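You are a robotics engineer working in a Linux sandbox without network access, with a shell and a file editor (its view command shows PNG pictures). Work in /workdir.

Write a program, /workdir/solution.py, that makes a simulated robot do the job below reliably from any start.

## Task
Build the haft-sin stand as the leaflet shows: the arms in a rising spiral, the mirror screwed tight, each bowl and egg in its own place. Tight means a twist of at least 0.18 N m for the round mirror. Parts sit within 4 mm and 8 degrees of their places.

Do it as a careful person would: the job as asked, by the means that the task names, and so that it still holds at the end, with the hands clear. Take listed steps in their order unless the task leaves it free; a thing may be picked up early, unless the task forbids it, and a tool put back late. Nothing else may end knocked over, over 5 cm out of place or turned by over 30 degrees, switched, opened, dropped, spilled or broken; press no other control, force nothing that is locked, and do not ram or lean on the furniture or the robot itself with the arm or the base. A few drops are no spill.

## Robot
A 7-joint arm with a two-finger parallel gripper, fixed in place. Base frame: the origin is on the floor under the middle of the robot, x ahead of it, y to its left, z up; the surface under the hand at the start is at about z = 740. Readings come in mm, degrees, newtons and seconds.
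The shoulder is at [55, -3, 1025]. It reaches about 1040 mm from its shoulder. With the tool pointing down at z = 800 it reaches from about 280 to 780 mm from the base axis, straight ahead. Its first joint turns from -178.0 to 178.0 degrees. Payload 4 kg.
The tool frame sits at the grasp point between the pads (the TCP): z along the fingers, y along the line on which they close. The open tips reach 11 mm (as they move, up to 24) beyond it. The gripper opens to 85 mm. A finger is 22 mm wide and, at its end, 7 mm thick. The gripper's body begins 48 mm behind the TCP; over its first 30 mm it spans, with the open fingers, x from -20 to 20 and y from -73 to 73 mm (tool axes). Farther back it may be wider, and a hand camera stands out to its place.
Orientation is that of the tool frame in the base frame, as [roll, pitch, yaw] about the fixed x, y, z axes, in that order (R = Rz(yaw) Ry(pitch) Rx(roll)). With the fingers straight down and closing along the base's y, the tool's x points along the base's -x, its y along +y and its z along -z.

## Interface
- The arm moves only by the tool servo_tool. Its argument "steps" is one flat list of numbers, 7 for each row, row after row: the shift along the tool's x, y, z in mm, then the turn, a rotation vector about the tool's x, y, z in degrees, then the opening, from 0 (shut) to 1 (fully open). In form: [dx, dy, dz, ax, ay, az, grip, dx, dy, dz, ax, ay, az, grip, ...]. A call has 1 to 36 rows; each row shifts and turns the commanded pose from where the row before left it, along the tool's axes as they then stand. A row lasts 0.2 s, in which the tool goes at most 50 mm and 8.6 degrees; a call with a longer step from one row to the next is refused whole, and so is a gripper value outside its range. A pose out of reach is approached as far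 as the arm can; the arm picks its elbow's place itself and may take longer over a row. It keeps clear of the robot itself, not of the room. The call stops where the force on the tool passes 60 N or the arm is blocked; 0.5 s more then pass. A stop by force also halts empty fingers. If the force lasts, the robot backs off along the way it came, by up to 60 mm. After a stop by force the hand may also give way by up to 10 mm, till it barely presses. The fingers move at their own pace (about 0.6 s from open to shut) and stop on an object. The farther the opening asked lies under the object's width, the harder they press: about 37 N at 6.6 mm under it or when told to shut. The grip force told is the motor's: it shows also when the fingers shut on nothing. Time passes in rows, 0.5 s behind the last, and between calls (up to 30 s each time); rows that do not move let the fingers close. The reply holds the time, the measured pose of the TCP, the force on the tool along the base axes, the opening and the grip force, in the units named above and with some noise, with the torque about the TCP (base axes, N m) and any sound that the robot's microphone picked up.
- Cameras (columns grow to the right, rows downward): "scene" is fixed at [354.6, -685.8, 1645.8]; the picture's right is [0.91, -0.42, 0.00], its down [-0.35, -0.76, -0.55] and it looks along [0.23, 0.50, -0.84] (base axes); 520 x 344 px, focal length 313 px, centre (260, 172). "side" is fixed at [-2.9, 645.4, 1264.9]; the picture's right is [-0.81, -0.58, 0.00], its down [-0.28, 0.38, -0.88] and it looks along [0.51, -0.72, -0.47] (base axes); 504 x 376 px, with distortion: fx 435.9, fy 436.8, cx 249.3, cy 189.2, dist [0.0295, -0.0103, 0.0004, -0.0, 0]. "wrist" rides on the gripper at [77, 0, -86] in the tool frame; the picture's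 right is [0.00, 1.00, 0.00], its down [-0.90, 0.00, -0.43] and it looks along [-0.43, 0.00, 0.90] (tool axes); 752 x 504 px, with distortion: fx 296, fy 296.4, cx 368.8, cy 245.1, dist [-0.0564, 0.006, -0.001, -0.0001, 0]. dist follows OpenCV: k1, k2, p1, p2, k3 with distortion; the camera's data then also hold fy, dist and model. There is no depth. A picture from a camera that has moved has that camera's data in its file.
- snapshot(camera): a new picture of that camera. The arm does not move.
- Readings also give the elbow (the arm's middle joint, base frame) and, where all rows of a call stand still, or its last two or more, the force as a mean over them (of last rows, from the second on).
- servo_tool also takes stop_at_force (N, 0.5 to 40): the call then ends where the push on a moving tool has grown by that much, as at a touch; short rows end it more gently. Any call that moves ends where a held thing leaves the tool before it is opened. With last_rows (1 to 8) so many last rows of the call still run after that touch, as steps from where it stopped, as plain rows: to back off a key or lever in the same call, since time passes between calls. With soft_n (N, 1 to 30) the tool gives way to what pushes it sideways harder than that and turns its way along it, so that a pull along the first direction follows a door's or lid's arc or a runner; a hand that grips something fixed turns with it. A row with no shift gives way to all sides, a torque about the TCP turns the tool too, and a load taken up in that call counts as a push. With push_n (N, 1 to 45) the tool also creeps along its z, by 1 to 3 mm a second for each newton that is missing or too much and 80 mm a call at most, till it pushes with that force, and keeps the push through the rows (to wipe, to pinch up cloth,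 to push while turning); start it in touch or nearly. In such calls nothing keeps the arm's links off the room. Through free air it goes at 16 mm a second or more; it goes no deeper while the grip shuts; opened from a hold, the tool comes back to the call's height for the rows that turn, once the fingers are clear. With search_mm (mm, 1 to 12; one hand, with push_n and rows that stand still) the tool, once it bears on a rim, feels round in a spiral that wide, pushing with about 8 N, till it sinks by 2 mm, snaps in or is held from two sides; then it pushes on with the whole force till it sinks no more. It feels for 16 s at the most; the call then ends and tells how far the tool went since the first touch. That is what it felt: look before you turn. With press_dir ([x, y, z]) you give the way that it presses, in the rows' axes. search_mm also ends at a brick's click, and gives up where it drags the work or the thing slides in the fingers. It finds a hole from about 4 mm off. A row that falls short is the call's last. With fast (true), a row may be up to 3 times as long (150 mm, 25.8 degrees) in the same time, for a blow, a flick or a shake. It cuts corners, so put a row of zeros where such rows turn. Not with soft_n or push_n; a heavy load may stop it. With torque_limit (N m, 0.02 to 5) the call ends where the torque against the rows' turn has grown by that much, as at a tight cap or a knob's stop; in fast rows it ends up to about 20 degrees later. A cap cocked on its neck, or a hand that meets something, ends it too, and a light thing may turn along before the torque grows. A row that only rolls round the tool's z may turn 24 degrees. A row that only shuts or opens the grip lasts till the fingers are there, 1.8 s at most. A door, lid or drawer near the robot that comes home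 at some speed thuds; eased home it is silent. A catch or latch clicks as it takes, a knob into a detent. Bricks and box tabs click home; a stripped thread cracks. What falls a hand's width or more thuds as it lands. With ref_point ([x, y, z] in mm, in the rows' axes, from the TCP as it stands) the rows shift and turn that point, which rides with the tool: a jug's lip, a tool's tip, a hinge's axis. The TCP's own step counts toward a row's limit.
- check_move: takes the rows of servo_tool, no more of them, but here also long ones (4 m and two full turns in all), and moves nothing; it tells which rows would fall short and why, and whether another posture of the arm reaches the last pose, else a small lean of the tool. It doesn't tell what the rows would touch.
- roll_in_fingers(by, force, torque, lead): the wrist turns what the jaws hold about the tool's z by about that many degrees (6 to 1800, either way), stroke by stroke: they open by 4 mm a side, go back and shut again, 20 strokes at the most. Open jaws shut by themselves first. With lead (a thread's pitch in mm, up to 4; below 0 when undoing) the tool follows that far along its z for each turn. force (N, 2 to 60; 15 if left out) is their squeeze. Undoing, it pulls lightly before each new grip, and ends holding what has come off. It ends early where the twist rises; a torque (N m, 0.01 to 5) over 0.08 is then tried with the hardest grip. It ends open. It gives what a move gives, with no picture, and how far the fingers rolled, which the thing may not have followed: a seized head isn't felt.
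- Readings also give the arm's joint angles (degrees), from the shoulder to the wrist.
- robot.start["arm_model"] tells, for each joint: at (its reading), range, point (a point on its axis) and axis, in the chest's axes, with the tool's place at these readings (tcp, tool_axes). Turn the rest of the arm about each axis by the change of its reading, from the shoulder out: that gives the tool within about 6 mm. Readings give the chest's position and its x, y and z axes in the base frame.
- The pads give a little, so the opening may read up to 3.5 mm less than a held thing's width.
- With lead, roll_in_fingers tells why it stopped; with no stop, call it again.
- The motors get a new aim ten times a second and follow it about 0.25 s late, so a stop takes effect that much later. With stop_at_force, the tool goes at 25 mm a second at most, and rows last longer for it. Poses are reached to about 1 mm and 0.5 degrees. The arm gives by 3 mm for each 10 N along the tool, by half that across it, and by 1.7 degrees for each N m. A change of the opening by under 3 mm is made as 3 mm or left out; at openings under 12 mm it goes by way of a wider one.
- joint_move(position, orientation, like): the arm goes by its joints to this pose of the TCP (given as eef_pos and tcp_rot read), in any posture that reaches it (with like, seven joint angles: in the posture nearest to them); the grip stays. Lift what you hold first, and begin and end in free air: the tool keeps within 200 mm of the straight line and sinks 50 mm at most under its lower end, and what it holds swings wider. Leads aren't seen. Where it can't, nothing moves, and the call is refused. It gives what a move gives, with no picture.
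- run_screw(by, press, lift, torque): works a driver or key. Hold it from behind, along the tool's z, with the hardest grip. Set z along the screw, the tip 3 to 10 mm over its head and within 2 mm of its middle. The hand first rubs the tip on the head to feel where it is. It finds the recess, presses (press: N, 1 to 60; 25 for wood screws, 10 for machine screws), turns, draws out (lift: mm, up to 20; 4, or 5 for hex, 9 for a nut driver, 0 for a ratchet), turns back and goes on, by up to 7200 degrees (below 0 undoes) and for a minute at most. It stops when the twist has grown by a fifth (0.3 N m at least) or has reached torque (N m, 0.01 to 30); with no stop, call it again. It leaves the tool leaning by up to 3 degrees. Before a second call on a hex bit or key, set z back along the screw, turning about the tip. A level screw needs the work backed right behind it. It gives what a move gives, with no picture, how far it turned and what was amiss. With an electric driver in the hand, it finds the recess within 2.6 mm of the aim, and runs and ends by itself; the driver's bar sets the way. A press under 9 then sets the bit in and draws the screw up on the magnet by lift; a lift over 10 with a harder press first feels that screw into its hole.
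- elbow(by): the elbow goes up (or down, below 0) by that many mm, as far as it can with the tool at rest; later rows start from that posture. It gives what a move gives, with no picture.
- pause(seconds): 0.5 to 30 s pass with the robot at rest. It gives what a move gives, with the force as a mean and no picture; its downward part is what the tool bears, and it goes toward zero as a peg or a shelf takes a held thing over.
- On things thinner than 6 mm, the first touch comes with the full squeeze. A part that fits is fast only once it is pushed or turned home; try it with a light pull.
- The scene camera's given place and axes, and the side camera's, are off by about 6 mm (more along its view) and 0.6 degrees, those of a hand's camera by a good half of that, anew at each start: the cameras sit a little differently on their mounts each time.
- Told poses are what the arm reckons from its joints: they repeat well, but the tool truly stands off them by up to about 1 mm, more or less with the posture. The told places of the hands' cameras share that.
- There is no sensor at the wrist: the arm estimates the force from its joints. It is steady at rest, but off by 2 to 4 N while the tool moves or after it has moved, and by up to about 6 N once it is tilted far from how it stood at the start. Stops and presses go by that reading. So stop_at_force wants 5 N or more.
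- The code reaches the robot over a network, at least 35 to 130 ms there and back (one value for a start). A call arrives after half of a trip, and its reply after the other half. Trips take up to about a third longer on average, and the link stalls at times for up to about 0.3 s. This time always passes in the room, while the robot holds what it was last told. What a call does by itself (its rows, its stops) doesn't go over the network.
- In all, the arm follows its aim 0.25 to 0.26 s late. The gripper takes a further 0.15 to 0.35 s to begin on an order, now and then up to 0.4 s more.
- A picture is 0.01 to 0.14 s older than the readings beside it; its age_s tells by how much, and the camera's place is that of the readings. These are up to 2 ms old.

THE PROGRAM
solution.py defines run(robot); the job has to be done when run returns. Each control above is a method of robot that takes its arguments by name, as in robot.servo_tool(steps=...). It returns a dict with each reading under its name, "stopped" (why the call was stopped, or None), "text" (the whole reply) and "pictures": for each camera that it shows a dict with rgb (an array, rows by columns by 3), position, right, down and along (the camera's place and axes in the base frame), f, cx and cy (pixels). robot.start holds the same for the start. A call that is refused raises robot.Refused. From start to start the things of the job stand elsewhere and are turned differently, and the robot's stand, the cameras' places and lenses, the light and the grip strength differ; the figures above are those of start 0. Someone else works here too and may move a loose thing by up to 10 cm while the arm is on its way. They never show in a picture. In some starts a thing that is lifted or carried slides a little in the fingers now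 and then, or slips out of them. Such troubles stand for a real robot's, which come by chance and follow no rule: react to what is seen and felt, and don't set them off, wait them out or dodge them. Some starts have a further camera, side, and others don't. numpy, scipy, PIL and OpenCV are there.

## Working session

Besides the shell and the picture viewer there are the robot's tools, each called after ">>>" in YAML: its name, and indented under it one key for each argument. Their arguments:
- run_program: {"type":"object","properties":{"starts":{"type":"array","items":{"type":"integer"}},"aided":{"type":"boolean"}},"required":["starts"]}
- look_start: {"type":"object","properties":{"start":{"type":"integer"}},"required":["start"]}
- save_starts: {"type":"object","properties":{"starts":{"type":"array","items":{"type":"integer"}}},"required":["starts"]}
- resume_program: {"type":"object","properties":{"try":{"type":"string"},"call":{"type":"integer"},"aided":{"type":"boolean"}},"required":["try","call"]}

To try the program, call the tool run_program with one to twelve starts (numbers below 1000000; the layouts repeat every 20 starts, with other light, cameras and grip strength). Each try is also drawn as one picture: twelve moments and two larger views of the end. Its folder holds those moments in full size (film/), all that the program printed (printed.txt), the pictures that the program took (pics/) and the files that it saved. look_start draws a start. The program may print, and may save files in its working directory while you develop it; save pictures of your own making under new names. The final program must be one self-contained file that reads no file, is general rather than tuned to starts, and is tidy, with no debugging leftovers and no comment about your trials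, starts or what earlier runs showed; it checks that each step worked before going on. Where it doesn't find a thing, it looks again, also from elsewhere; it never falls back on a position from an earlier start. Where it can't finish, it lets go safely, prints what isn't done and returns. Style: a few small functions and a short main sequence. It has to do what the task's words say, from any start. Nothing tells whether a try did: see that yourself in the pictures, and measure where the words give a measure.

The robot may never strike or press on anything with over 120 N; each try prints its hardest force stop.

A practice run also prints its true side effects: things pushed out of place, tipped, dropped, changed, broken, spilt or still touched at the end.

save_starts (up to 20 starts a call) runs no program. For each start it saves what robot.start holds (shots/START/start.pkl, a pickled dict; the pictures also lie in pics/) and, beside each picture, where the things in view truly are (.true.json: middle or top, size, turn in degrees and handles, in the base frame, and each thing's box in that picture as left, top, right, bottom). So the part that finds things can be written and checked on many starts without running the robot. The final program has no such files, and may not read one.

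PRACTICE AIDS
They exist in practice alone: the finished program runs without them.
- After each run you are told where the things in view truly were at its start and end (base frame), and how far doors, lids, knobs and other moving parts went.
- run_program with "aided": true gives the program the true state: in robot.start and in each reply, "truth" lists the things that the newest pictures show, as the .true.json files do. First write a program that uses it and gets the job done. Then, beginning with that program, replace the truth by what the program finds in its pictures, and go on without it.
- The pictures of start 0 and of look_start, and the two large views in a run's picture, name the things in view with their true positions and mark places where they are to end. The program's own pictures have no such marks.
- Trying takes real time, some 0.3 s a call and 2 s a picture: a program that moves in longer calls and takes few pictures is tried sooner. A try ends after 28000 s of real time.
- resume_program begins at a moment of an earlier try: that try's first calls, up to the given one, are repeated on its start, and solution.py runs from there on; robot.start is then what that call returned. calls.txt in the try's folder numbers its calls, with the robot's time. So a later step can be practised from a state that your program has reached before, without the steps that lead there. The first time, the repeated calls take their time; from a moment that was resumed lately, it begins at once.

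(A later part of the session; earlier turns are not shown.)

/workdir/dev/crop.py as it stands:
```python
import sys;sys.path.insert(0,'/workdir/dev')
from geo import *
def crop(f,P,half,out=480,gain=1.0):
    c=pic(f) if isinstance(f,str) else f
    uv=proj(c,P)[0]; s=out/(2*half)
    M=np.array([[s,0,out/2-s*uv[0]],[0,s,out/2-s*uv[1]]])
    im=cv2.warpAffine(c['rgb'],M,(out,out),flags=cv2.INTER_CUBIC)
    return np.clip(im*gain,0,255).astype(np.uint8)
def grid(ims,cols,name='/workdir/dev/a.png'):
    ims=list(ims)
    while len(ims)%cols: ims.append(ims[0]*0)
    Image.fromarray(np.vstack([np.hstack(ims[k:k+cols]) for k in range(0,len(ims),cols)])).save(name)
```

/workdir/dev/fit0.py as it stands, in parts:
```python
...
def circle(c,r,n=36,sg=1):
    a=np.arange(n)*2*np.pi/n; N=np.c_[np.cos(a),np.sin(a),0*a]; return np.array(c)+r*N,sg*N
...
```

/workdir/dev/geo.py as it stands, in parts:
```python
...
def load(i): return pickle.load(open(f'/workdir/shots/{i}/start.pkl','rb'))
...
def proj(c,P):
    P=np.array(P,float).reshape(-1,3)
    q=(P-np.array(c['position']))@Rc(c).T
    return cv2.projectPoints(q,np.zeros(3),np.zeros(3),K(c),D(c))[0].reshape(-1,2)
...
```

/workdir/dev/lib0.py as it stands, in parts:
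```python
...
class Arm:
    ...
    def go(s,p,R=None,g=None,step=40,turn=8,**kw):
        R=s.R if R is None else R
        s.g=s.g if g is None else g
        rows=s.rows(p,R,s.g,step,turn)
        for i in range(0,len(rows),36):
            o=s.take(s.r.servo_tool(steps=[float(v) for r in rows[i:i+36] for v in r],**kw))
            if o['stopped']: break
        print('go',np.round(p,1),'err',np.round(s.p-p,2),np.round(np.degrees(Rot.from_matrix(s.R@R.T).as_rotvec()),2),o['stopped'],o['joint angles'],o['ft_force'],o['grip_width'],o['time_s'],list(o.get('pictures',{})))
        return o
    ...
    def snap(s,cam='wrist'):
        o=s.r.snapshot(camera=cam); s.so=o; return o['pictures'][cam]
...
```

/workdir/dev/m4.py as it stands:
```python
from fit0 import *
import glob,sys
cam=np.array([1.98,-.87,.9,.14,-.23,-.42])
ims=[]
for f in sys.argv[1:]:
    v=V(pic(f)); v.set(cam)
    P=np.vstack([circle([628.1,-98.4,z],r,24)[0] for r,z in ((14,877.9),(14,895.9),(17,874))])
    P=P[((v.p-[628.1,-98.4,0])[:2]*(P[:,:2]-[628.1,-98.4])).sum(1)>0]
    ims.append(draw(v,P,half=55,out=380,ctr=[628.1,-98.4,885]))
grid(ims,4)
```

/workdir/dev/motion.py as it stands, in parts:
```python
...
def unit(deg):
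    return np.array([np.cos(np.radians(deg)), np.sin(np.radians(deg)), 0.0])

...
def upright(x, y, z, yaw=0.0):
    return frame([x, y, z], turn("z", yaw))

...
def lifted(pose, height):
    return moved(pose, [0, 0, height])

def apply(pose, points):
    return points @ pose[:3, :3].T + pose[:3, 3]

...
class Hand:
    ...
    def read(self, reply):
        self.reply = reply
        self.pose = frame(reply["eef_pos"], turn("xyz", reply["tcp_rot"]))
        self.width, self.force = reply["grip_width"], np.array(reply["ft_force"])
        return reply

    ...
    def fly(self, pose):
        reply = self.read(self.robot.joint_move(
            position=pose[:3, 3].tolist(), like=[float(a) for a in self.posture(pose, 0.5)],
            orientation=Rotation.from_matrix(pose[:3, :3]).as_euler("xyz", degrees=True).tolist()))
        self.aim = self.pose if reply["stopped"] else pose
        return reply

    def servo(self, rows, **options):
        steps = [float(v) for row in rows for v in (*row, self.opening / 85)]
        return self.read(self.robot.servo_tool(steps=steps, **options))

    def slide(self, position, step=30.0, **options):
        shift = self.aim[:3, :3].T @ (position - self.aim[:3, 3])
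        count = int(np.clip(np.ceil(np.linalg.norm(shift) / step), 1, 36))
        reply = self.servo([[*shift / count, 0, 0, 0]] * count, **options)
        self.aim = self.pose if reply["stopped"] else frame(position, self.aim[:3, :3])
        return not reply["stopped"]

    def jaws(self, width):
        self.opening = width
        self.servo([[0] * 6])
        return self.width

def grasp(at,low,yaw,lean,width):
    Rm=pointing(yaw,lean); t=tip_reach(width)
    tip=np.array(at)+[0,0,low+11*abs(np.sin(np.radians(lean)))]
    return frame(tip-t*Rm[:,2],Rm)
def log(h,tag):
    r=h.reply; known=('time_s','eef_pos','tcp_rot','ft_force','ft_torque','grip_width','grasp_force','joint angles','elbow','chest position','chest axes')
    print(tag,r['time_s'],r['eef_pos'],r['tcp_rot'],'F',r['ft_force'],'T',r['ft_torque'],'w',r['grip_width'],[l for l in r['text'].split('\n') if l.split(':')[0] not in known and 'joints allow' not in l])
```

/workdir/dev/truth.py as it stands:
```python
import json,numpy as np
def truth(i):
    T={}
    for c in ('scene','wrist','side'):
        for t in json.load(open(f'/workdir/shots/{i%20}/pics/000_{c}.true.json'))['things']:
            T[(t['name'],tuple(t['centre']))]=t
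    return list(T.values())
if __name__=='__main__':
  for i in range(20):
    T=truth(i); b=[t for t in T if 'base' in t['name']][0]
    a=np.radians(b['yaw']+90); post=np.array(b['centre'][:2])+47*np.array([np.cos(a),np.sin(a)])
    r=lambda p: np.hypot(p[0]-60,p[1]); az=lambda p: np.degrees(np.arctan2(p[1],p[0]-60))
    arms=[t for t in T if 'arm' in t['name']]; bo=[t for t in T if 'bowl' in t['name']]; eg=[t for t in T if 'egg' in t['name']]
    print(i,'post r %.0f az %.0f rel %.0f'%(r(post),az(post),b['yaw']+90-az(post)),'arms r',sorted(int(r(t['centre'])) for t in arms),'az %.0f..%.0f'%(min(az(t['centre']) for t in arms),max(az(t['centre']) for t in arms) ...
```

>>> resume_program:
  try: "014_start0"
  call: 11

```text
start 0: the program ran to its end; ended at 161 s after 71 calls; force stops 0; side effects: none; picture: runs/015_start0/film.png
truly, at the start (base frame, mm): marble base middle [578.0, -100.0, 814.0], turned -88.0 degrees; ring arm middle [412.0, 252.0, 753.0], turned 180.0 degrees; ring arm middle [410.0, 189.0, 753.0], turned 0.0 degrees; ring arm middle [412.0, 126.0, 753.0], turned 180.0 degrees; ring arm middle [410.0, 315.0, 753.0], turned 0.0 degrees; ring arm middle [577.0, 315.0, 753.0], turned 180.0 degrees; ring arm middle [574.0, 252.0, 753.0], turned 0.0 degrees; ring arm middle [576.0, 188.0, 753.0], turned 180.0 degrees; small bowl of garlic middle [582.0, -464.0, 776.0], turned -85.0 degrees; small bowl of wheat sprouts middle [487.0, -386.0, 774.0], turned -85.0 degrees; small bowl of samanu pudding middle [566.0, -292.0, 762.0], turned -85.0 degrees; small bowl of senjed berries middle [391.0, -308.0, 766.0], turned -85.0 degrees; small bowl of apple middle [495.0, -472.0, 776.0], turned -85.0 degrees; small bowl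 of sumac middle [574.0, -378.0, 766.0], turned -85.0 degrees; small bowl of coins middle [479.0, -300.0, 764.0], turned -85.0 degrees; red painted egg middle [330.0, -432.0, 773.0], turned -85.0 degrees
truly, at the end (base frame, mm): marble base middle [578.0, -100.0, 814.0], turned -88.0 degrees; ring arm middle [412.0, 252.0, 753.0], turned 180.0 degrees; ring arm middle [410.0, 189.0, 753.0], turned 0.0 degrees; ring arm middle [412.0, 126.0, 753.0], turned 180.0 degrees; ring arm middle [410.0, 315.0, 753.0], turned 0.0 degrees; ring arm middle [577.0, 315.0, 753.0], turned 180.0 degrees; ring arm middle [574.0, 252.0, 753.0], turned 0.0 degrees; ring arm middle [576.0, 188.0, 753.0], turned 180.0 degrees; small bowl of garlic middle [582.0, -464.0, 776.0], turned -85.0 degrees; small bowl of wheat sprouts middle [487.0, -386.0, 774.0], turned -85.0 degrees; small bowl of samanu pudding middle [566.0, -292.0, 762.0], turned -85.0 degrees; small bowl of senjed berries middle [391.0, -308.0, 766.0], turned -85.0 degrees; small bowl of apple middle [495.0, -472.0, 776.0], turned -85.0 degrees; small bowl of sumac middle [574.0, -378.0, 766.0], turned -85.0 degrees; small bowl of coins middle [479.0, -300.0, 764.0], turned -85.0 degrees; red painted egg middle [330.0, -432.0, 773.0], turned -85.0 degrees
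w 28.0 []
grip 86.2 [627.6, -98.4, 910.0] [180.0, 0.0, -130.1] F [-0.3, 1.1, -0.6] T [-0.14, 0.43, 0.28] w 28.0 ['mean force: [0.62, 0.34, -0.91]']
ccw 1 0 89.3 [628.6, -98.6, 909.9] [-179.9, 0.0, -70.0] F [-1.3, -0.4, 6.4] T [-0.1, 0.2, 0.06] w 28.0 []
ccw 1 1 91.5 [629.1, -98.2, 909.9] [-179.9, -0.4, -10.0] F [-1.3, 0.1, 7.5] T [-0.09, -0.01, 0.24] w 28.0 []
ccw 1 2 94.4 [628.9, -97.6, 909.8] [179.9, -0.2, 50.3] F [-1.2, 0.8, 5.2] T [0.11, 0.25, 0.13] w 28.0 []
pull ccw 97.3 [628.4, -97.9, 910.8] [-180.0, -0.2, 50.2] F [1.8, 1.1, -2.3] T [0.08, 0.14, 0.09] w 28.0 ['mean force: [1.87, 1.08, -2.39]']
down 99.0 [628.5, -97.7, 909.9] [179.9, -0.2, 50.2] F [-0.2, -0.2, 3.3] T [0.06, 0.13, 0.09] w 28.0 []
grip 111.9 [627.8, -98.2, 909.3] [-179.8, -0.2, -129.8] F [1.3, -0.3, -0.9] T [-0.18, 0.18, 0.02] w 27.2 ['mean force: [1.38, -0.4, -0.83]']
ccw 2 0 114.1 [628.4, -98.2, 909.4] [-179.9, -0.1, -70.0] F [-2.1, -1.0, 7.9] T [0.1, 0.41, 0.18] w 27.2 []
ccw 2 1 116.3 [628.7, -97.9, 909.6] [-179.9, -0.3, -10.0] F [-3.2, 0.2, 5.5] T [0.14, 0.19, -0.02] w 27.2 []
ccw 2 2 118.5 [628.9, -97.7, 909.7] [179.8, -0.2, 50.0] F [-1.7, 0.8, 6.4] T [0.06, 0.18, 0.07] w 27.2 []
pull ccw 121.4 [628.5, -98.0, 909.8] [179.9, -0.3, 50.0] F [1.2, 1.6, -1.1] T [0.1, 0.13, 0.13] w 27.2 ['mean force: [1.24, 1.64, -1.1]']
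down 122.9 [628.5, -98.0, 909.7] [179.8, -0.2, 49.9] F [-0.2, 0.8, 3.5] T [0.11, 0.22, 0.14] w 27.2 []
grip 135.6 [627.9, -98.3, 910.1] [179.7, -0.1, -129.8] F [-0.8, -0.8, -0.4] T [0.17, 0.01, 0.07] w 27.6 ['mean force: [-0.19, -1.13, -0.47]']
ccw 3 0 137.7 [628.4, -98.4, 910.3] [179.9, 0.0, -70.1] F [-1.1, -0.6, 5.1] T [-0.14, 0.28, -0.05] w 27.6 []
ccw 3 1 139.9 [628.8, -97.9, 910.5] [179.9, -0.2, -10.0] F [-1.2, 1.1, 4.9] T [-0.06, 0.3, 0.08] w 27.6 []
ccw 3 2 142.1 [629.0, -97.5, 910.6] [179.9, -0.2, 49.9] F [-0.2, 0.5, 7.1] T [-0.02, 0.46, -0.08] w 27.6 []
pull ccw 144.9 [628.4, -97.8, 910.7] [180.0, -0.2, 49.9] F [2.2, 1.4, -1.7] T [0.04, 0.26, 0.01] w 27.6 ['mean force: [2.25, 1.39, -1.69]']
down 146.4 [628.8, -97.8, 910.6] [179.9, -0.1, 49.9] F [-0.9, 0.6, 4.1] T [0.11, 0.24, 0.06] w 27.6 []
grip 158.8 [627.4, -98.8, 909.5] [179.9, -0.1, -129.9] F [-0.1, -0.9, -1.0] T [-0.25, 0.08, 0.15] w 27.6 ['mean force: [-0.7, -0.41, 0.6]', 'stopped in row 1: the held thing left the tool; the commanded pose is now the measured one']
open 160.0 [627.4, -98.8, 909.6] [179.9, -0.1, -129.9] F [0.3, -0.8, -0.8] T [-0.23, 0.03, 0.15] w 66.0 ['mean force: [0.23, -0.83, -0.88]']
```

```bash
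cd /workdir/dev; head -22 ../runs/015_start0/printed.txt | cut -c1-190;  python3 m4.py $(ls ../runs/015_start0/pics/*wrist.png | tail -14| sed '2d;3d')
```

```text
pull 0 32.5 [628.3, -98.2, 916.2] [-179.9, -0.1, 110.0] F [1.1, 0.5, -2.1] T [-0.29, 0.1, 0.09] w 28.0 ['mean force: [1.12, 0.37, -2.04]']
down 35.2 [628.4, -98.2, 910.0] [-179.9, -0.1, 110.0] F [-0.1, -0.6, 3.8] T [0.02, 0.48, 0.14] w 28.0 []
cw 37.4 [628.1, -98.2, 909.8] [-179.9, -0.1, 50.2] F [-0.9, 0.5, 4.1] T [-0.21, 0.03, 0.1] w 28.0 []
pull cw0 40.2 [628.1, -98.2, 909.9] [-179.9, -0.1, 50.1] F [0.7, 0.1, -6.1] T [-0.25, -0.07, 0.1] w 28.0 ['mean force: [1.04, 0.08, -5.69]']
down 41.7 [628.1, -98.2, 909.8] [-179.9, -0.1, 50.1] F [-0.8, 0.3, 0.4] T [-0.25, -0.02, 0.09] w 28.0 []
cw 43.9 [628.0, -97.9, 909.7] [-179.9, -0.2, -9.8] F [-1.4, 0.0, 4.4] T [-0.09, 0.3, 0.23] w 28.0 []
pull cw1 47.0 [628.0, -97.9, 909.7] [-179.9, -0.2, -9.8] F [1.3, -0.5, -9.3] T [-0.1, 0.17, 0.17] w 28.0 ['mean force: [1.67, -0.61, -8.7]']
down 48.5 [628.0, -97.9, 909.7] [-179.9, -0.2, -9.8] F [-0.2, -0.2, -2.6] T [-0.08, 0.24, 0.17] w 28.0 []
cw 50.7 [628.2, -97.7, 909.5] [-179.8, 0.0, -70.0] F [0.8, 0.8, 5.5] T [0.13, 0.46, 0.12] w 28.0 []
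pull cw2 53.8 [628.2, -97.8, 909.5] [-179.8, 0.0, -70.1] F [4.6, 1.0, -3.5] T [0.15, 0.29, 0.06] w 28.0 ['mean force: [4.62, 1.02, -3.44]']
down 55.3 [628.1, -97.6, 909.2] [-179.8, 0.0, -70.1] F [3.4, 1.4, 1.1] T [0.17, 0.35, 0.08] w 28.0 []
cw 57.5 [628.2, -97.7, 909.0] [-179.8, 0.3, -129.9] F [0.7, 2.8, 4.8] T [0.01, 0.16, 0.3] w 28.0 []
pull cw3 60.3 [628.2, -97.7, 909.1] [-179.8, 0.3, -130.0] F [3.2, 1.9, -4.4] T [0.02, 0.01, 0.26] w 28.0 ['mean force: [3.14, 1.9, -4.42]']
down 62.0 [628.2, -97.7, 909.1] [-179.8, 0.3, -130.0] F [2.0, 2.3, 0.2] T [0.02, 0.09, 0.25] w 28.0 []
ccw 0 0 64.2 [628.1, -97.6, 909.2] [-179.8, 0.1, -70.1] F [0.8, 1.9, 5.0] T [-0.05, 0.39, 0.17] w 28.0 []
ccw 0 1 66.4 [628.0, -97.8, 909.4] [-179.8, 0.0, -10.1] F [1.2, 1.2, 3.3] T [-0.18, 0.29, 0.16] w 28.0 []
ccw 0 2 68.6 [628.1, -98.0, 909.6] [-179.8, 0.0, 49.9] F [0.5, 1.0, 4.7] T [0.08, 0.25, 0.05] w 28.0 []
pull ccw 71.6 [628.1, -98.0, 909.7] [-179.8, 0.0, 49.9] F [1.6, -0.3, -8.9] T [0.08, 0.14, 0.05] w 28.0 ['mean force: [1.96, -0.36, -8.37]']
down 73.1 [628.1, -98.0, 909.7] [-179.8, 0.0, 49.9] F [-0.2, -0.2, -2.6] T [0.08, 0.2, 0.04] w 28.0 []
grip 86.2 [627.6, -98.4, 910.0] [180.0, 0.0, -130.1] F [-0.3, 1.1, -0.6] T [-0.14, 0.43, 0.28] w 28.0 ['mean force: [0.62, 0.34, -0.91]']
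ccw 1 0 89.3 [628.6, -98.6, 909.9] [-179.9, 0.0, -70.0] F [-1.3, -0.4, 6.4] T [-0.1, 0.2, 0.06] w 28.0 []
ccw 1 1 91.5 [629.1, -98.2, 909.9] [-179.9, -0.4, -10.0] F [-1.3, 0.1, 7.5] T [-0.09, -0.01, 0.24] w 28.0 []
```

View /workdir/dev/a.png

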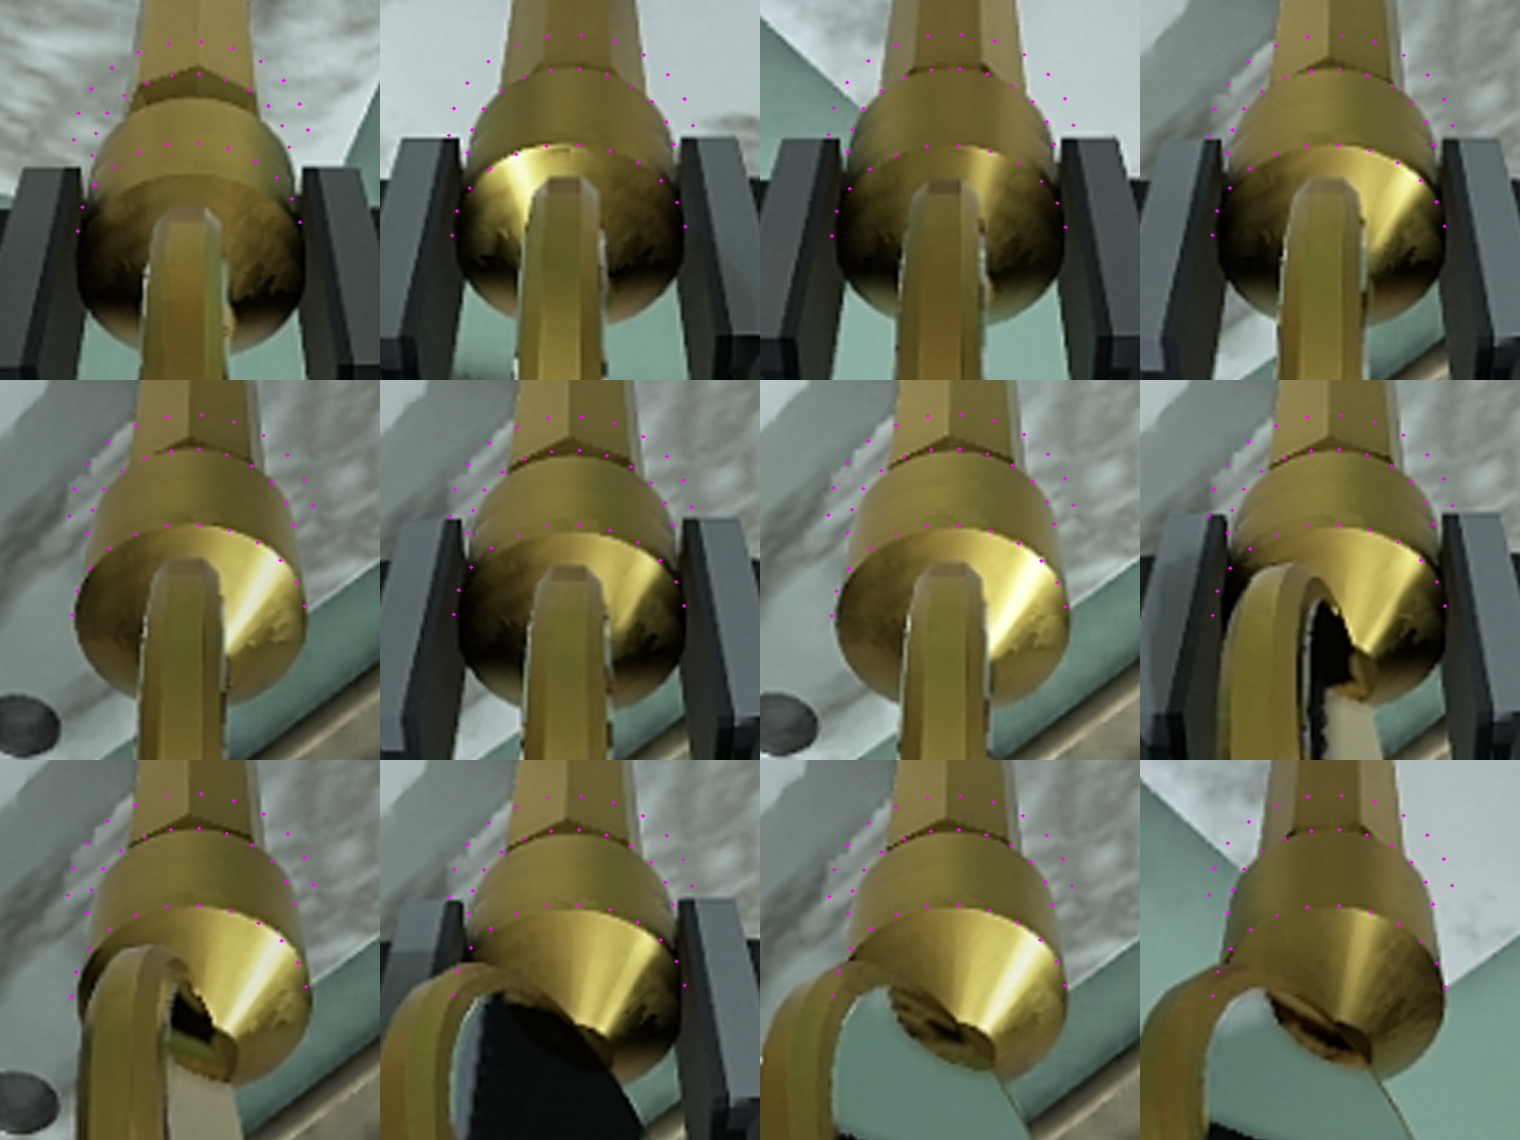

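```bash
cd /workdir; cp dev/motion.py solution.py; cat >> solution.py <<'EOF'
def run(robot):
    h=Hand(robot); snap=lambda: robot.snapshot(camera='wrist')
    post=np.array([628.1,-98.3,0]); g=grasp([0,0,0],8,0,0,28)
    for k in range(12):
        for j in range(6):
            h.servo([[0,0,0,0,0,7.5]]*4+[[0]*6]*2,push_n=4,torque_limit=.35); log(h,'more %d %d'%(k,j))
            if h.reply['stopped']: break
        if h.reply['stopped']: break
        z=h.pose[2,3]; h.aim=h.pose
        h.jaws(50); snap(); h.slide(h.pose[:3,3]+[0,0,82]); s=lifted(upright(*post[:2],0,80)@g,z-g[2,3]); h.fly(lifted(s,82)); h.slide(s[:3,3]); h.jaws(0); log(h,'grip')
    h.read(robot.pause(seconds=1)); log(h,'pause'); snap()
    for j in range(8):
        h.servo([[0,0,0,0,0,.5]]*4+[[0]*6]*3); log(h,'fine')
    snap()
    h.jaws(50); log(h,'open'); snap()
    h.aim=h.pose; h.slide(h.pose[:3,3]+[0,0,90]); snap()
EOF
```

```text
(no output)
```

>>> resume_program:
  try: "008_start0"
  call: 107

```text
start 0: the program ran to its end; ended at 447 s after 93 calls; force stops 0; side effects: none; picture: runs/016_start0/film.png
truly, at the start (base frame, mm): marble base middle [578.0, -100.0, 814.0], turned -88.0 degrees; ring arm middle [412.0, 252.0, 753.0], turned 180.0 degrees; ring arm middle [410.0, 189.0, 753.0], turned 0.0 degrees; ring arm middle [412.0, 126.0, 753.0], turned 180.0 degrees; ring arm middle [410.0, 315.0, 753.0], turned 0.0 degrees; ring arm middle [577.0, 315.0, 753.0], turned 180.0 degrees; ring arm middle [574.0, 252.0, 753.0], turned 0.0 degrees; ring arm middle [576.0, 188.0, 753.0], turned 180.0 degrees; small bowl of garlic middle [582.0, -464.0, 776.0], turned -85.0 degrees; small bowl of wheat sprouts middle [487.0, -386.0, 774.0], turned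 -85.0 degrees; small bowl of samanu pudding middle [566.0, -292.0, 762.0], turned -85.0 degrees; small bowl of senjed berries middle [391.0, -308.0, 766.0], turned -85.0 degrees; small bowl of apple middle [495.0, -472.0, 776.0], turned -85.0 degrees; small bowl of sumac middle [574.0, -378.0, 766.0], turned -85.0 degrees; small bowl of coins middle [479.0, -300.0, 764.0], turned -85.0 degrees; red painted egg middle [330.0, -432.0, 773.0], turned -85.0 degrees
truly, at the end (base frame, mm): marble base middle [578.0, -100.0, 814.0], turned -88.0 degrees; ring arm middle [585.0, -101.0, 783.0], turned -177.0 degrees; ring arm middle [603.0, -134.0, 797.0], turned -126.0 degrees; ring arm middle [640.0, -140.0, 811.0], turned -74.0 degrees; ring arm middle [668.0, -116.0, 825.0], turned -24.0 degrees; ring arm middle [667.0, -78.0, 839.0], turned 27.0 degrees; ring arm middle [637.0, -55.0, 853.0], turned 79.0 degrees; ring arm middle [600.0, -65.0, 867.0], turned 130.0 degrees; small bowl of garlic middle [582.0, -464.0, 776.0], turned -85.0 degrees; small bowl of wheat sprouts middle [487.0, -386.0, 774.0], turned -85.0 degrees; small bowl of samanu pudding middle [566.0, -292.0, 762.0], turned -85.0 degrees; small bowl of senjed berries middle [391.0, -308.0, 766.0], turned -85.0 degrees; small bowl of apple middle [495.0, -472.0, 776.0], turned -85.0 degrees; small bowl of sumac middle [574.0, -378.0, 766.0], turned -85.0 degrees; small bowl of coins middle [479.0, -300.0, 764.0], turned -85.0 degrees; red painted egg middle [330.0, -432.0, 773.0], turned -85.0 degrees
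.03, 0.47, 0.12] w 28.0 ['mean force: [1.44, 0.38, 3.13]']
grip 415.6 [628.1, -98.7, 905.6] [-179.8, -0.1, 80.1] F [2.2, -0.5, 0.3] T [0.06, 0.39, 0.1] w 28.0 ['mean force: [1.31, -0.5, 0.6]']
more 6 0 417.8 [627.7, -98.6, 905.5] [-179.9, -0.2, 49.9] F [-1.5, 0.7, 6.4] T [-0.25, 0.02, 0.14] w 28.0 ['mean force: [0.22, 0.04, 4.76]']
more 6 1 419.6 [627.4, -98.1, 905.5] [-179.9, -0.2, 20.0] F [-0.9, 0.9, 1.9] T [-0.18, -0.26, 0.23] w 28.0 ['mean force: [-0.96, 1.14, 4.55]']
more 6 2 421.4 [627.4, -97.8, 905.4] [-179.9, 0.0, -10.2] F [-1.7, -2.1, 1.8] T [0.22, -0.29, 0.17] w 28.0 ['mean force: [-1.76, -1.32, 3.59]']
more 6 3 423.1 [627.6, -97.5, 905.1] [-179.8, 0.2, -39.9] F [-0.1, 0.6, 3.3] T [-0.26, 0.29, 0.09] w 28.0 ['mean force: [-0.88, 0.88, 4.58]']
more 6 4 425.3 [628.0, -97.3, 905.0] [179.9, 0.3, -70.0] F [-2.4, 0.4, 1.9] T [0.17, -0.47, -0.15] w 28.0 ['mean force: [-2.72, 1.13, 4.06]']
more 6 5 426.3 [628.0, -97.2, 905.0] [179.9, 0.3, -74.5] F [-0.4, 0.3, 1.2] T [-0.08, -0.03, -0.06] w 28.0 ['stopped in row 2: the torque grew by the amount asked; the commanded pose is now the measured one']
pause 427.9 [628.0, -97.2, 905.0] [179.9, 0.2, -74.4] F [0.8, 0.1, 0.1] T [-0.09, 0.32, -0.05] w 28.0 ['mean force: [0.55, -0.21, -0.32]']
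fine 429.9 [628.0, -97.2, 905.0] [-180.0, 0.2, -76.2] F [-0.2, 0.0, -1.1] T [-0.15, -0.33, 0.14] w 28.0 ['mean force: [0.5, 0.03, -0.67]']
fine 431.9 [628.0, -97.2, 905.0] [180.0, 0.2, -78.5] F [1.2, -0.1, -0.4] T [-0.07, 0.5, 0.1] w 28.0 ['mean force: [0.99, -0.46, -0.99]']
fine 433.9 [628.1, -97.2, 905.0] [-180.0, 0.2, -80.4] F [-0.1, -0.9, -1.3] T [0.07, -0.1, 0.02] w 28.0 ['mean force: [0.45, -0.82, -0.87]']
fine 435.9 [628.1, -97.2, 905.0] [-180.0, 0.2, -82.3] F [1.3, -1.5, -0.5] T [0.18, 0.56, 0.06] w 28.0 ['mean force: [0.61, -1.62, -0.18]']
fine 437.8 [628.1, -97.2, 905.0] [180.0, 0.2, -84.4] F [-0.6, -0.5, 0.5] T [-0.18, -0.03, 0.11] w 28.0 ['mean force: [0.04, -1.03, -0.25]']
fine 439.8 [628.1, -97.2, 905.0] [180.0, 0.2, -86.2] F [1.4, -1.0, -0.3] T [0.05, 0.12, 0.31] w 28.0 ['mean force: [0.68, -0.46, 0.14]']
fine 441.8 [628.1, -97.2, 905.0] [180.0, 0.2, -88.3] F [0.8, -0.5, 0.2] T [-0.18, -0.23, -0.07] w 28.0 ['mean force: [0.84, 0.14, 0.64]']
fine 443.9 [628.0, -97.2, 905.2] [-180.0, 0.2, -90.2] F [0.8, 0.7, 1.1] T [-0.18, 0.47, -0.05] w 28.0 ['mean force: [0.97, -0.08, 0.04]']
open 445.2 [627.9, -97.2, 905.2] [-180.0, 0.2, -90.2] F [0.9, 0.0, -0.5] T [-0.14, 0.22, -0.01] w 50.4 ['mean force: [0.96, 0.04, -0.48]']
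```

```bash
cd /workdir/dev; python3 - <<'EOF'
import re
for l in open('../runs/016_start0/printed.txt'):
    m=re.findall(r'\[([^\]]*)\]',l); 
    if len(m)>3: print(l[:9], m[0].split(',')[2], m[1].split(',')[2], m[3].split(',')[2], end=' | ' if not l.startswith(('more',)) or l[7]!='5' else '\n')
EOF
python3 m4.py $(ls ../runs/016_start0/pics/*wrist.png | tail -10)
```

```text
more 0 0   909.7  50.4  0.12 | more 0 1   909.7  20.0  0.19 | more 0 2   909.7  -9.7  0.19 | more 0 3   909.6  -39.9  0.17 | more 0 4   909.5  -69.8  0.06 | more 0 5   909.3  -100.1  0.28
grip 286.  909.4  79.8  -0.01 | more 1 0   909.3  50.1  0.09 | more 1 1   909.2  20.0  0.12 | more 1 2   909.1  -10.1  0.24 | more 1 3   909.0  -39.9  0.16 | more 1 4   909.0  -69.7  0.03 | more 1 5   908.9  -100.0  0.25
grip 312.  909.1  80.0  0.13 | more 2 0   909.0  49.9  0.11 | more 2 1   908.7  19.8  0.01 | more 2 2   908.6  -9.9  0.16 | more 2 3   908.5  -39.9  -0.01 | more 2 4   908.4  -70.1  0.25 | more 2 5   908.3  -100.1  0.2
grip 339.  908.3  80.0  0.03 | more 3 0   908.1  50.1  0.08 | more 3 1   908.0  19.8  0.11 | more 3 2   907.8  -9.8  0.12 | more 3 3   907.7  -40.0  0.3 | more 3 4   907.5  -70.0  0.2 | more 3 5   907.3  -100.0  0.19
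grip 365.  907.5  80.1  0.2 | more 4 0   907.3  50.0  0.22 | more 4 1   907.3  19.9  0.32 | more 4 2   907.2  -9.9  0.13 | more 4 3   907.1  -39.9  0.1 | more 4 4   906.6  -70.0  0.14 | more 4 5   906.5  -99.9  -0.07
grip 390.  906.0  80.0  0.03 | more 5 0   905.9  49.8  0.22 | more 5 1   905.8  19.8  0.03 | more 5 2   905.8  -10.1  0.1 | more 5 3   905.7  -39.9  0.23 | more 5 4   905.6  -70.0  0.2 | more 5 5   905.5  -99.9  0.12
grip 415.  905.6  80.1  0.1 | more 6 0   905.5  49.9  0.14 | more 6 1   905.5  20.0  0.23 | more 6 2   905.4  -10.2  0.17 | more 6 3   905.1  -39.9  0.09 | more 6 4   905.0  -70.0  -0.15 | more 6 5   905.0  -74.5  -0.06
pause 427  905.0  -74.4  -0.05 | fine 429.  905.0  -76.2  0.14 | fine 431.  905.0  -78.5  0.1 | fine 433.  905.0  -80.4  0.02 | fine 435.  905.0  -82.3  0.06 | fine 437.  905.0  -84.4  0.11 | fine 439.  905.0  -86.2  0.31 | fine 441.  905.0  -88.3  -0.07 | fine 443.  905.2  -90.2  -0.05 | open 445.  905.2  -90.2  -0.01 | 
```

View /workdir/dev/a.png

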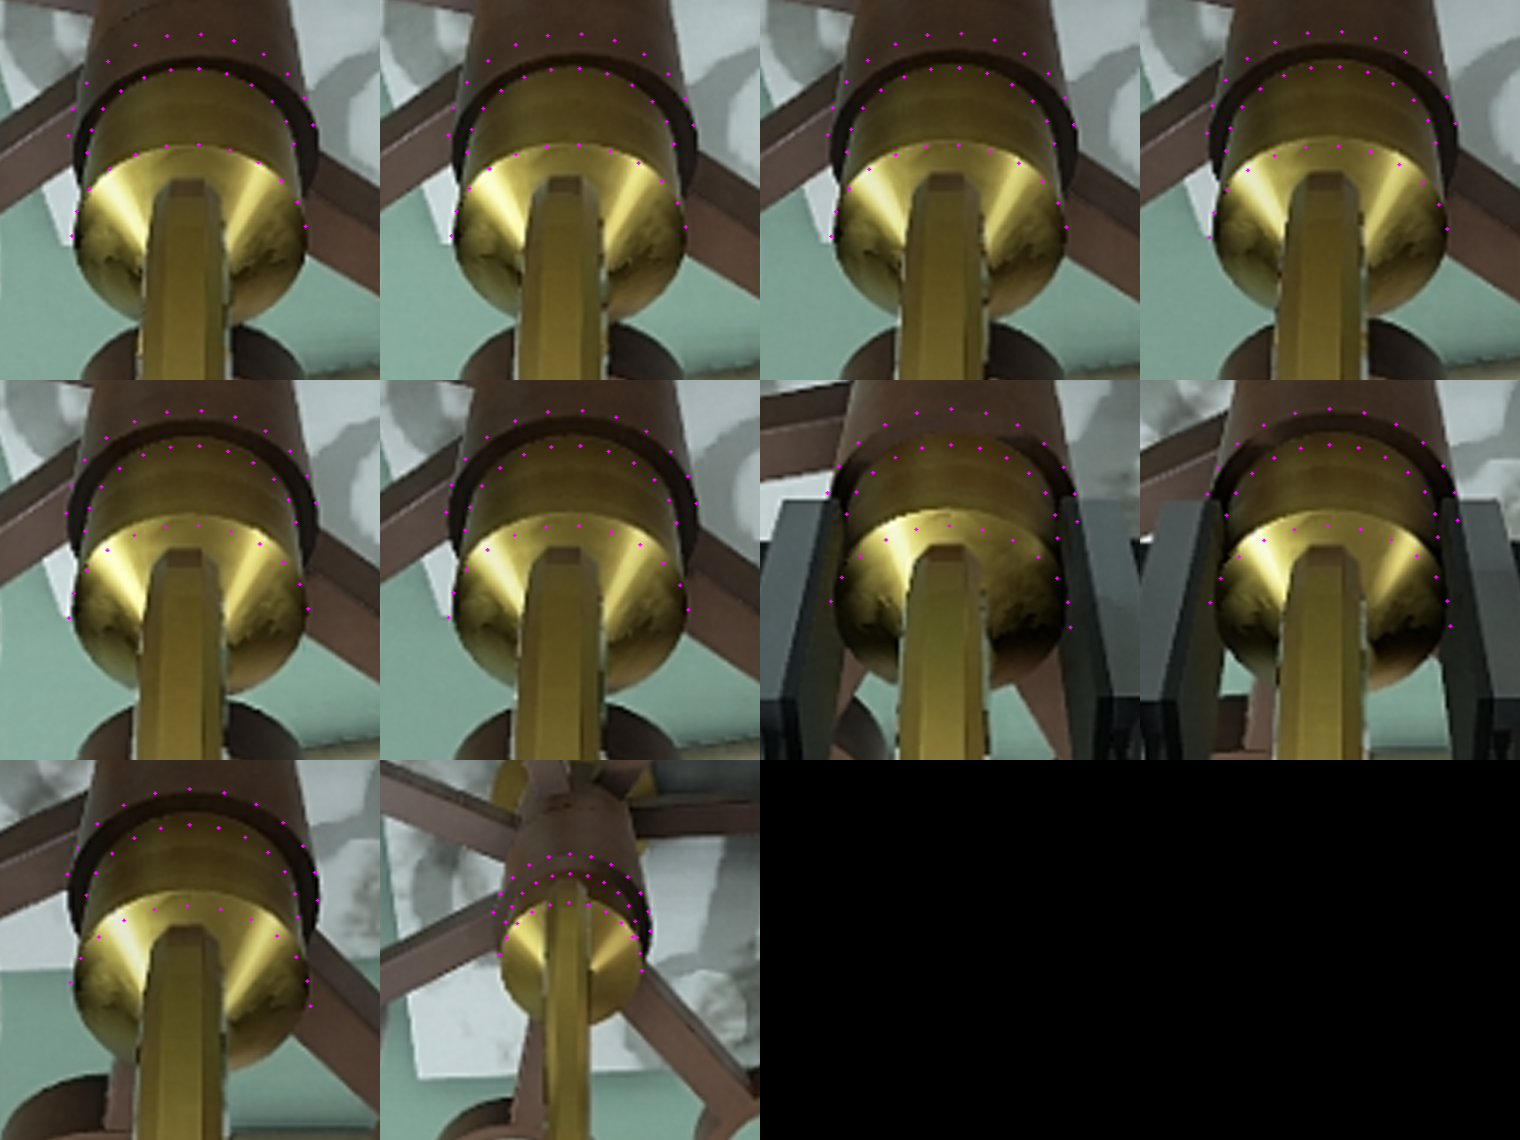

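```bash
cd /workdir; tail -2 runs/016_start0/calls.txt; cp dev/motion.py solution.py; cat >> solution.py <<'EOF'
def run(robot):
    h=Hand(robot); snap=lambda: robot.snapshot(camera='wrist')
    post=np.array([628.1,-98.3,0]); g=grasp([0,0,0],8,0,0,28); h.opening=50
    for k in range(3):
        s=upright(*post[:2],874,90)@g; h.fly(lifted(s,82)); h.slide(s[:3,3]); h.jaws(0); log(h,'grip')
        for j in range(30):
            h.servo([[0,0,0,0,0,2]]*3+[[0]*6]*2); log(h,'fine')
            if h.reply['ft_torque'][2]>.55 or 'crack' in h.reply['text']: break
        else:
            h.aim=h.pose; h.jaws(50); snap(); h.slide(h.pose[:3,3]+[0,0,82]); continue
        break
    for j in range(5): h.read(robot.pause(seconds=1)); log(h,'pause')
    snap()
    h.jaws(50); log(h,'open'); snap()
    h.aim=h.pose; h.slide(h.pose[:3,3]+[0,0,90]); snap()
EOF
```

```text
199 446.6 s servo_tool
200 446.7 s snapshot
```

>>> resume_program:
  try: "016_start0"
  call: 200

```text
start 0: the program ran to its end; ended at 554 s after 63 calls; force stops 0; side effects: none; picture: runs/017_start0/film.png
truly, at the start (base frame, mm): marble base middle [578.0, -100.0, 814.0], turned -88.0 degrees; ring arm middle [412.0, 252.0, 753.0], turned 180.0 degrees; ring arm middle [410.0, 189.0, 753.0], turned 0.0 degrees; ring arm middle [412.0, 126.0, 753.0], turned 180.0 degrees; ring arm middle [410.0, 315.0, 753.0], turned 0.0 degrees; ring arm middle [577.0, 315.0, 753.0], turned 180.0 degrees; ring arm middle [574.0, 252.0, 753.0], turned 0.0 degrees; ring arm middle [576.0, 188.0, 753.0], turned 180.0 degrees; small bowl of garlic middle [582.0, -464.0, 776.0], turned -85.0 degrees; small bowl of wheat sprouts middle [487.0, -386.0, 774.0], turned -85.0 degrees; small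 bowl of samanu pudding middle [566.0, -292.0, 762.0], turned -85.0 degrees; small bowl of senjed berries middle [391.0, -308.0, 766.0], turned -85.0 degrees; small bowl of apple middle [495.0, -472.0, 776.0], turned -85.0 degrees; small bowl of sumac middle [574.0, -378.0, 766.0], turned -85.0 degrees; small bowl of coins middle [479.0, -300.0, 764.0], turned -85.0 degrees; red painted egg middle [330.0, -432.0, 773.0], turned -85.0 degrees
truly, at the end (base frame, mm): marble base middle [578.0, -100.0, 814.0], turned -88.0 degrees; ring arm middle [585.0, -101.0, 783.0], turned -177.0 degrees; ring arm middle [603.0, -134.0, 797.0], turned -126.0 degrees; ring arm middle [640.0, -141.0, 811.0], turned -75.0 degrees; ring arm middle [668.0, -117.0, 825.0], turned -25.0 degrees; ring arm middle [668.0, -79.0, 839.0], turned 26.0 degrees; ring arm middle [638.0, -56.0, 853.0], turned 77.0 degrees; ring arm middle [601.0, -64.0, 867.0], turned 129.0 degrees; small bowl of garlic middle [582.0, -464.0, 776.0], turned -85.0 degrees; small bowl of wheat sprouts middle [487.0, -386.0, 774.0], turned -85.0 degrees; small bowl of samanu pudding middle [566.0, -292.0, 762.0], turned -85.0 degrees; small bowl of senjed berries middle [391.0, -308.0, 766.0], turned -85.0 degrees; small bowl of apple middle [495.0, -472.0, 776.0], turned -85.0 degrees; small bowl of sumac middle [574.0, -378.0, 766.0], turned -85.0 degrees; small bowl of coins middle [479.0, -300.0, 764.0], turned -85.0 degrees; red painted egg middle [330.0, -432.0, 773.0], turned -85.0 degrees
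an force: [0.45, -1.09, 0.61]']
fine 525.7 [628.0, -98.4, 906.1] [180.0, -0.2, 71.9] F [2.3, -0.6, 0.2] T [0.11, 0.55, 0.13] w 28.0 ['mean force: [1.75, -0.48, 0.59]']
fine 527.3 [628.0, -98.4, 906.1] [-179.9, -0.2, 66.0] F [0.4, -1.5, -0.3] T [0.0, -0.27, -0.08] w 28.0 ['mean force: [0.38, -1.33, 0.13]']
fine 528.9 [627.9, -98.4, 906.0] [-179.9, -0.2, 60.0] F [1.6, 0.2, -0.5] T [-0.17, 0.28, 0.32] w 28.0 ['mean force: [0.63, 0.28, -0.01]']
fine 530.5 [627.9, -98.2, 906.0] [-180.0, 0.1, 54.2] F [-0.1, 0.2, -0.5] T [0.03, 0.25, 0.22] w 28.0 ['mean force: [0.39, -0.06, -1.37]']
fine 532.1 [627.9, -98.4, 906.0] [-179.9, 0.0, 48.0] F [0.8, 0.4, 0.2] T [-0.11, 0.09, 0.26] w 27.6 ['mean force: [1.33, 0.02, -0.84]']
fine 533.6 [627.7, -98.6, 906.1] [-179.9, 0.0, 42.1] F [0.2, 0.2, -1.0] T [-0.4, 0.02, 0.12] w 27.2 ['mean force: [-0.08, 0.35, -0.69]']
fine 535.2 [627.8, -98.4, 906.0] [-179.9, -0.1, 36.5] F [1.6, -0.8, -0.5] T [-0.1, 0.4, 0.32] w 27.6 ['mean force: [2.31, -1.11, -1.1]']
fine 536.8 [627.9, -98.2, 906.0] [-179.9, -0.1, 30.7] F [2.1, -1.2, -0.2] T [0.13, 0.49, 0.49] w 27.6 ['mean force: [2.36, -1.38, -1.0]']
fine 538.4 [627.8, -98.2, 906.0] [-179.9, -0.1, 24.6] F [1.3, -1.2, -1.1] T [-0.1, 0.11, 0.25] w 27.6 ['mean force: [0.61, -0.95, -0.89]']
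fine 540.0 [628.0, -98.1, 906.0] [-179.8, -0.1, 18.3] F [0.9, -1.0, -1.1] T [-0.12, 0.22, 0.23] w 27.6 ['mean force: [1.22, -1.16, -1.19]']
fine 541.5 [628.1, -98.0, 906.0] [-180.0, 0.2, 12.4] F [1.6, -1.6, -0.8] T [0.08, 0.24, 0.25] w 27.6 ['mean force: [1.54, -1.46, -0.96]']
fine 543.1 [628.4, -98.1, 906.0] [-179.8, 0.1, 6.9] F [1.0, -2.7, 0.3] T [0.08, -0.46, 0.65] w 27.2 ['mean force: [1.45, -2.04, 1.13]']
pause 544.7 [628.4, -98.1, 906.0] [-179.7, 0.0, 6.7] F [1.5, -1.6, 2.1] T [0.07, 0.47, 0.57] w 27.6 ['mean force: [1.41, -1.99, 1.13]']
pause 546.3 [628.4, -98.1, 906.0] [-179.7, -0.1, 6.6] F [2.7, -2.0, 0.5] T [0.05, 0.53, 0.54] w 27.6 ['mean force: [1.34, -1.9, 1.04]']
pause 547.8 [628.4, -98.1, 906.0] [-179.7, -0.1, 6.5] F [1.1, -2.4, 0.3] T [0.11, -0.42, 0.48] w 27.6 ['mean force: [1.2, -1.9, 0.99]']
pause 549.4 [628.4, -98.1, 906.0] [-179.7, -0.1, 6.4] F [2.1, -2.2, 0.3] T [0.12, 0.15, 0.47] w 27.6 ['mean force: [1.15, -1.87, 0.93]']
pause 551.0 [628.4, -98.1, 906.0] [-179.7, -0.1, 6.4] F [1.1, -1.5, 1.8] T [0.07, 0.21, 0.31] w 27.6 ['mean force: [1.3, -1.85, 0.88]']
open 552.3 [628.4, -97.9, 906.0] [179.9, 0.2, 5.9] F [0.2, -0.8, 0.0] T [0.14, -0.06, 0.15] w 49.6 ['mean force: [0.58, -1.27, 0.11]']
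```

```bash
cd /workdir/dev; cat > pl.py <<'EOF'
import re,sys
for l in open(sys.argv[1]):
    m=re.findall(r'\[([^\]]*)\]',l)
    if len(m)>3: print(l.split()[0], m[0].split(',')[2], m[1].split(',')[2], m[3].split(',')[2], l.split(' w ')[1][:4], '*' if 'stopped' in l else '', re.sub(r"'mean force[^']*'",'',l[l.index(' w ')+8:].strip())[1:-1][:90], end=' | ')
EOF
python3 pl.py ../runs/017_start0/printed.txt; python3 m4.py $(ls ../runs/017_start0/pics/*wrist.png | tail -4)
```

```text
grip  906.2  90.2  0.09 28.0   | fine  906.1  84.0  0.09 28.0   | fine  906.0  78.0  0.15 28.0   | fine  906.2  72.3  0.22 28.0   | fine  906.1  66.0  0.14 28.0   | fine  906.0  59.9  0.27 28.0   | fine  906.0  54.1  0.16 28.0   | fine  905.9  48.2  0.06 28.0   | fine  905.9  41.9  0.05 28.0   | fine  905.8  36.2  0.35 28.0   | fine  905.8  30.2  0.03 28.0   | fine  905.8  24.1  0.14 28.0   | fine  905.8  18.1  0.28 28.0   | fine  905.8  12.2  0.08 28.0   | fine  905.8  6.0  0.16 28.0   | fine  905.6  0.3  0.09 28.0   | fine  905.6  -6.0  -0.11 28.0   | fine  905.6  -11.9  0.14 28.0   | fine  905.6  -18.1  0.02 28.0   | fine  905.6  -23.9  0.19 28.0   | fine  905.6  -29.7  0.13 28.0   | fine  905.6  -35.8  0.1 28.0   | fine  905.6  -42.0  0.18 28.0   | fine  905.6  -47.9  0.06 28.0   | fine  905.6  -53.8  0.17 28.0   | fine  905.6  -59.7  0.07 28.0   | fine  905.6  -66.0  0.14 28.0   | fine  905.6  -71.8  0.19 28.0   | fine  905.7  -77.8  0.01 28.0   | fine  905.7  -83.8  0.17 28.0   | fine  905.7  -89.7  0.23 28.0   | grip  906.3  89.8  0.08 28.0   | fine  906.2  84.1  0.07 28.0   | fine  906.2  78.3  0.11 28.0   | fine  906.1  71.9  0.13 28.0   | fine  906.1  66.0  -0.08 28.0   | fine  906.0  60.0  0.32 28.0   | fine  906.0  54.2  0.22 28.0   | fine  906.0  48.0  0.26 27.6   | fine  906.1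  42.1  0.12 27.2   | fine  906.0  36.5  0.32 27.6   | fine  906.0  30.7  0.49 27.6   | fine  906.0  24.6  0.25 27.6   | fine  906.0  18.3  0.23 27.6   | fine  906.0  12.4  0.25 27.6   | fine  906.0  6.9  0.65 27.2   | pause  906.0  6.7  0.57 27.6   | pause  906.0  6.6  0.54 27.6   | pause  906.0  6.5  0.48 27.6   | pause  906.0  6.4  0.47 27.6   | pause  906.0  6.4  0.31 27.6   | open  906.0  5.9  0.15 49.6   | 
```

View /workdir/dev/a.png

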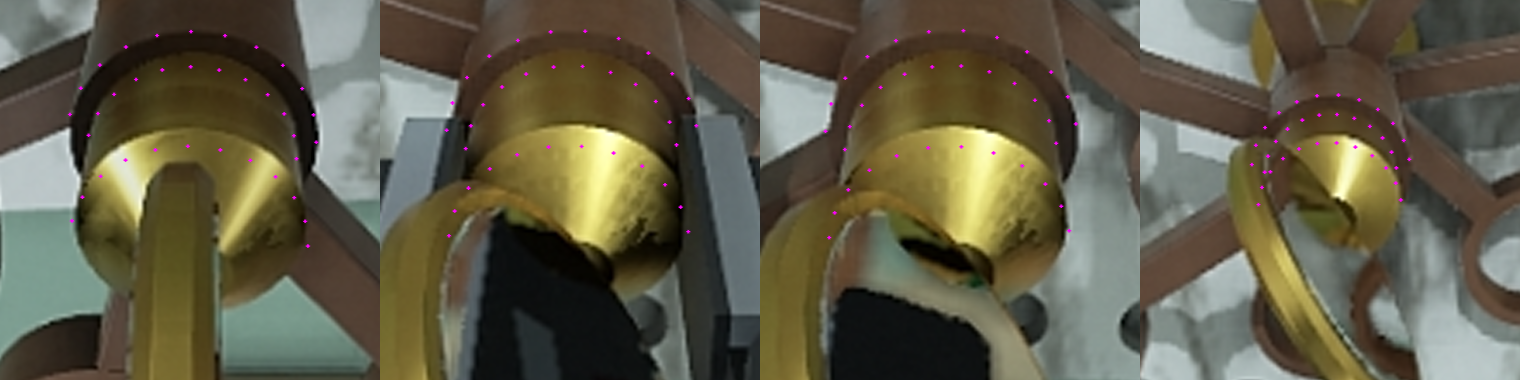

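```bash
cd /workdir/dev; cat > lf.py <<'EOF'
from geo import *
from truth import truth
from motion import *
from crop import grid
ims=[]
for i in range(20):
    T=truth(i); b=[t for t in T if 'base' in t['name']][0]
    post=np.array([*b['centre'][:2],0])+50*unit(b['yaw']+90); S=upright(*post[:2],740,b['yaw']-90)
    c=load(i)['pictures']['scene']; s=0.45
    # orthophoto of the table in the base's frame: front is down
    X,Y=np.meshgrid(np.arange(-520,330,1/s),np.arange(-520,520,1/s),indexing='ij')
    P=apply(S,np.stack([X,Y,0*X],-1).reshape(-1,3)); uv=proj(c,P).reshape(*X.shape,2).astype(np.float32)
    im=cv2.remap(c['rgb'],uv[...,0],uv[...,1],cv2.INTER_CUBIC)
    for x in (0,-100,-200): cv2.line(im,(0,int((x+520)*s)),(999,int((x+520)*s)),(255,0,255),1)
    cv2.circle(im,(int(520*s),int(520*s)),int(110*s),(255,255,0),1)
    r=np.linalg.inv(S)@[60,0,740,1]; cv2.line(im,(int(520*s),int(520*s)),(int((r[1]+520)*s),int((r[0]+520)*s)),(0,0,255),1)
    cv2.putText(im,str(i),(5,25),0,.8,(255,255,255),2)
    ims.append(im)
grid(ims,4)
EOF
python3 lf.py
```

```text
(no output)
```

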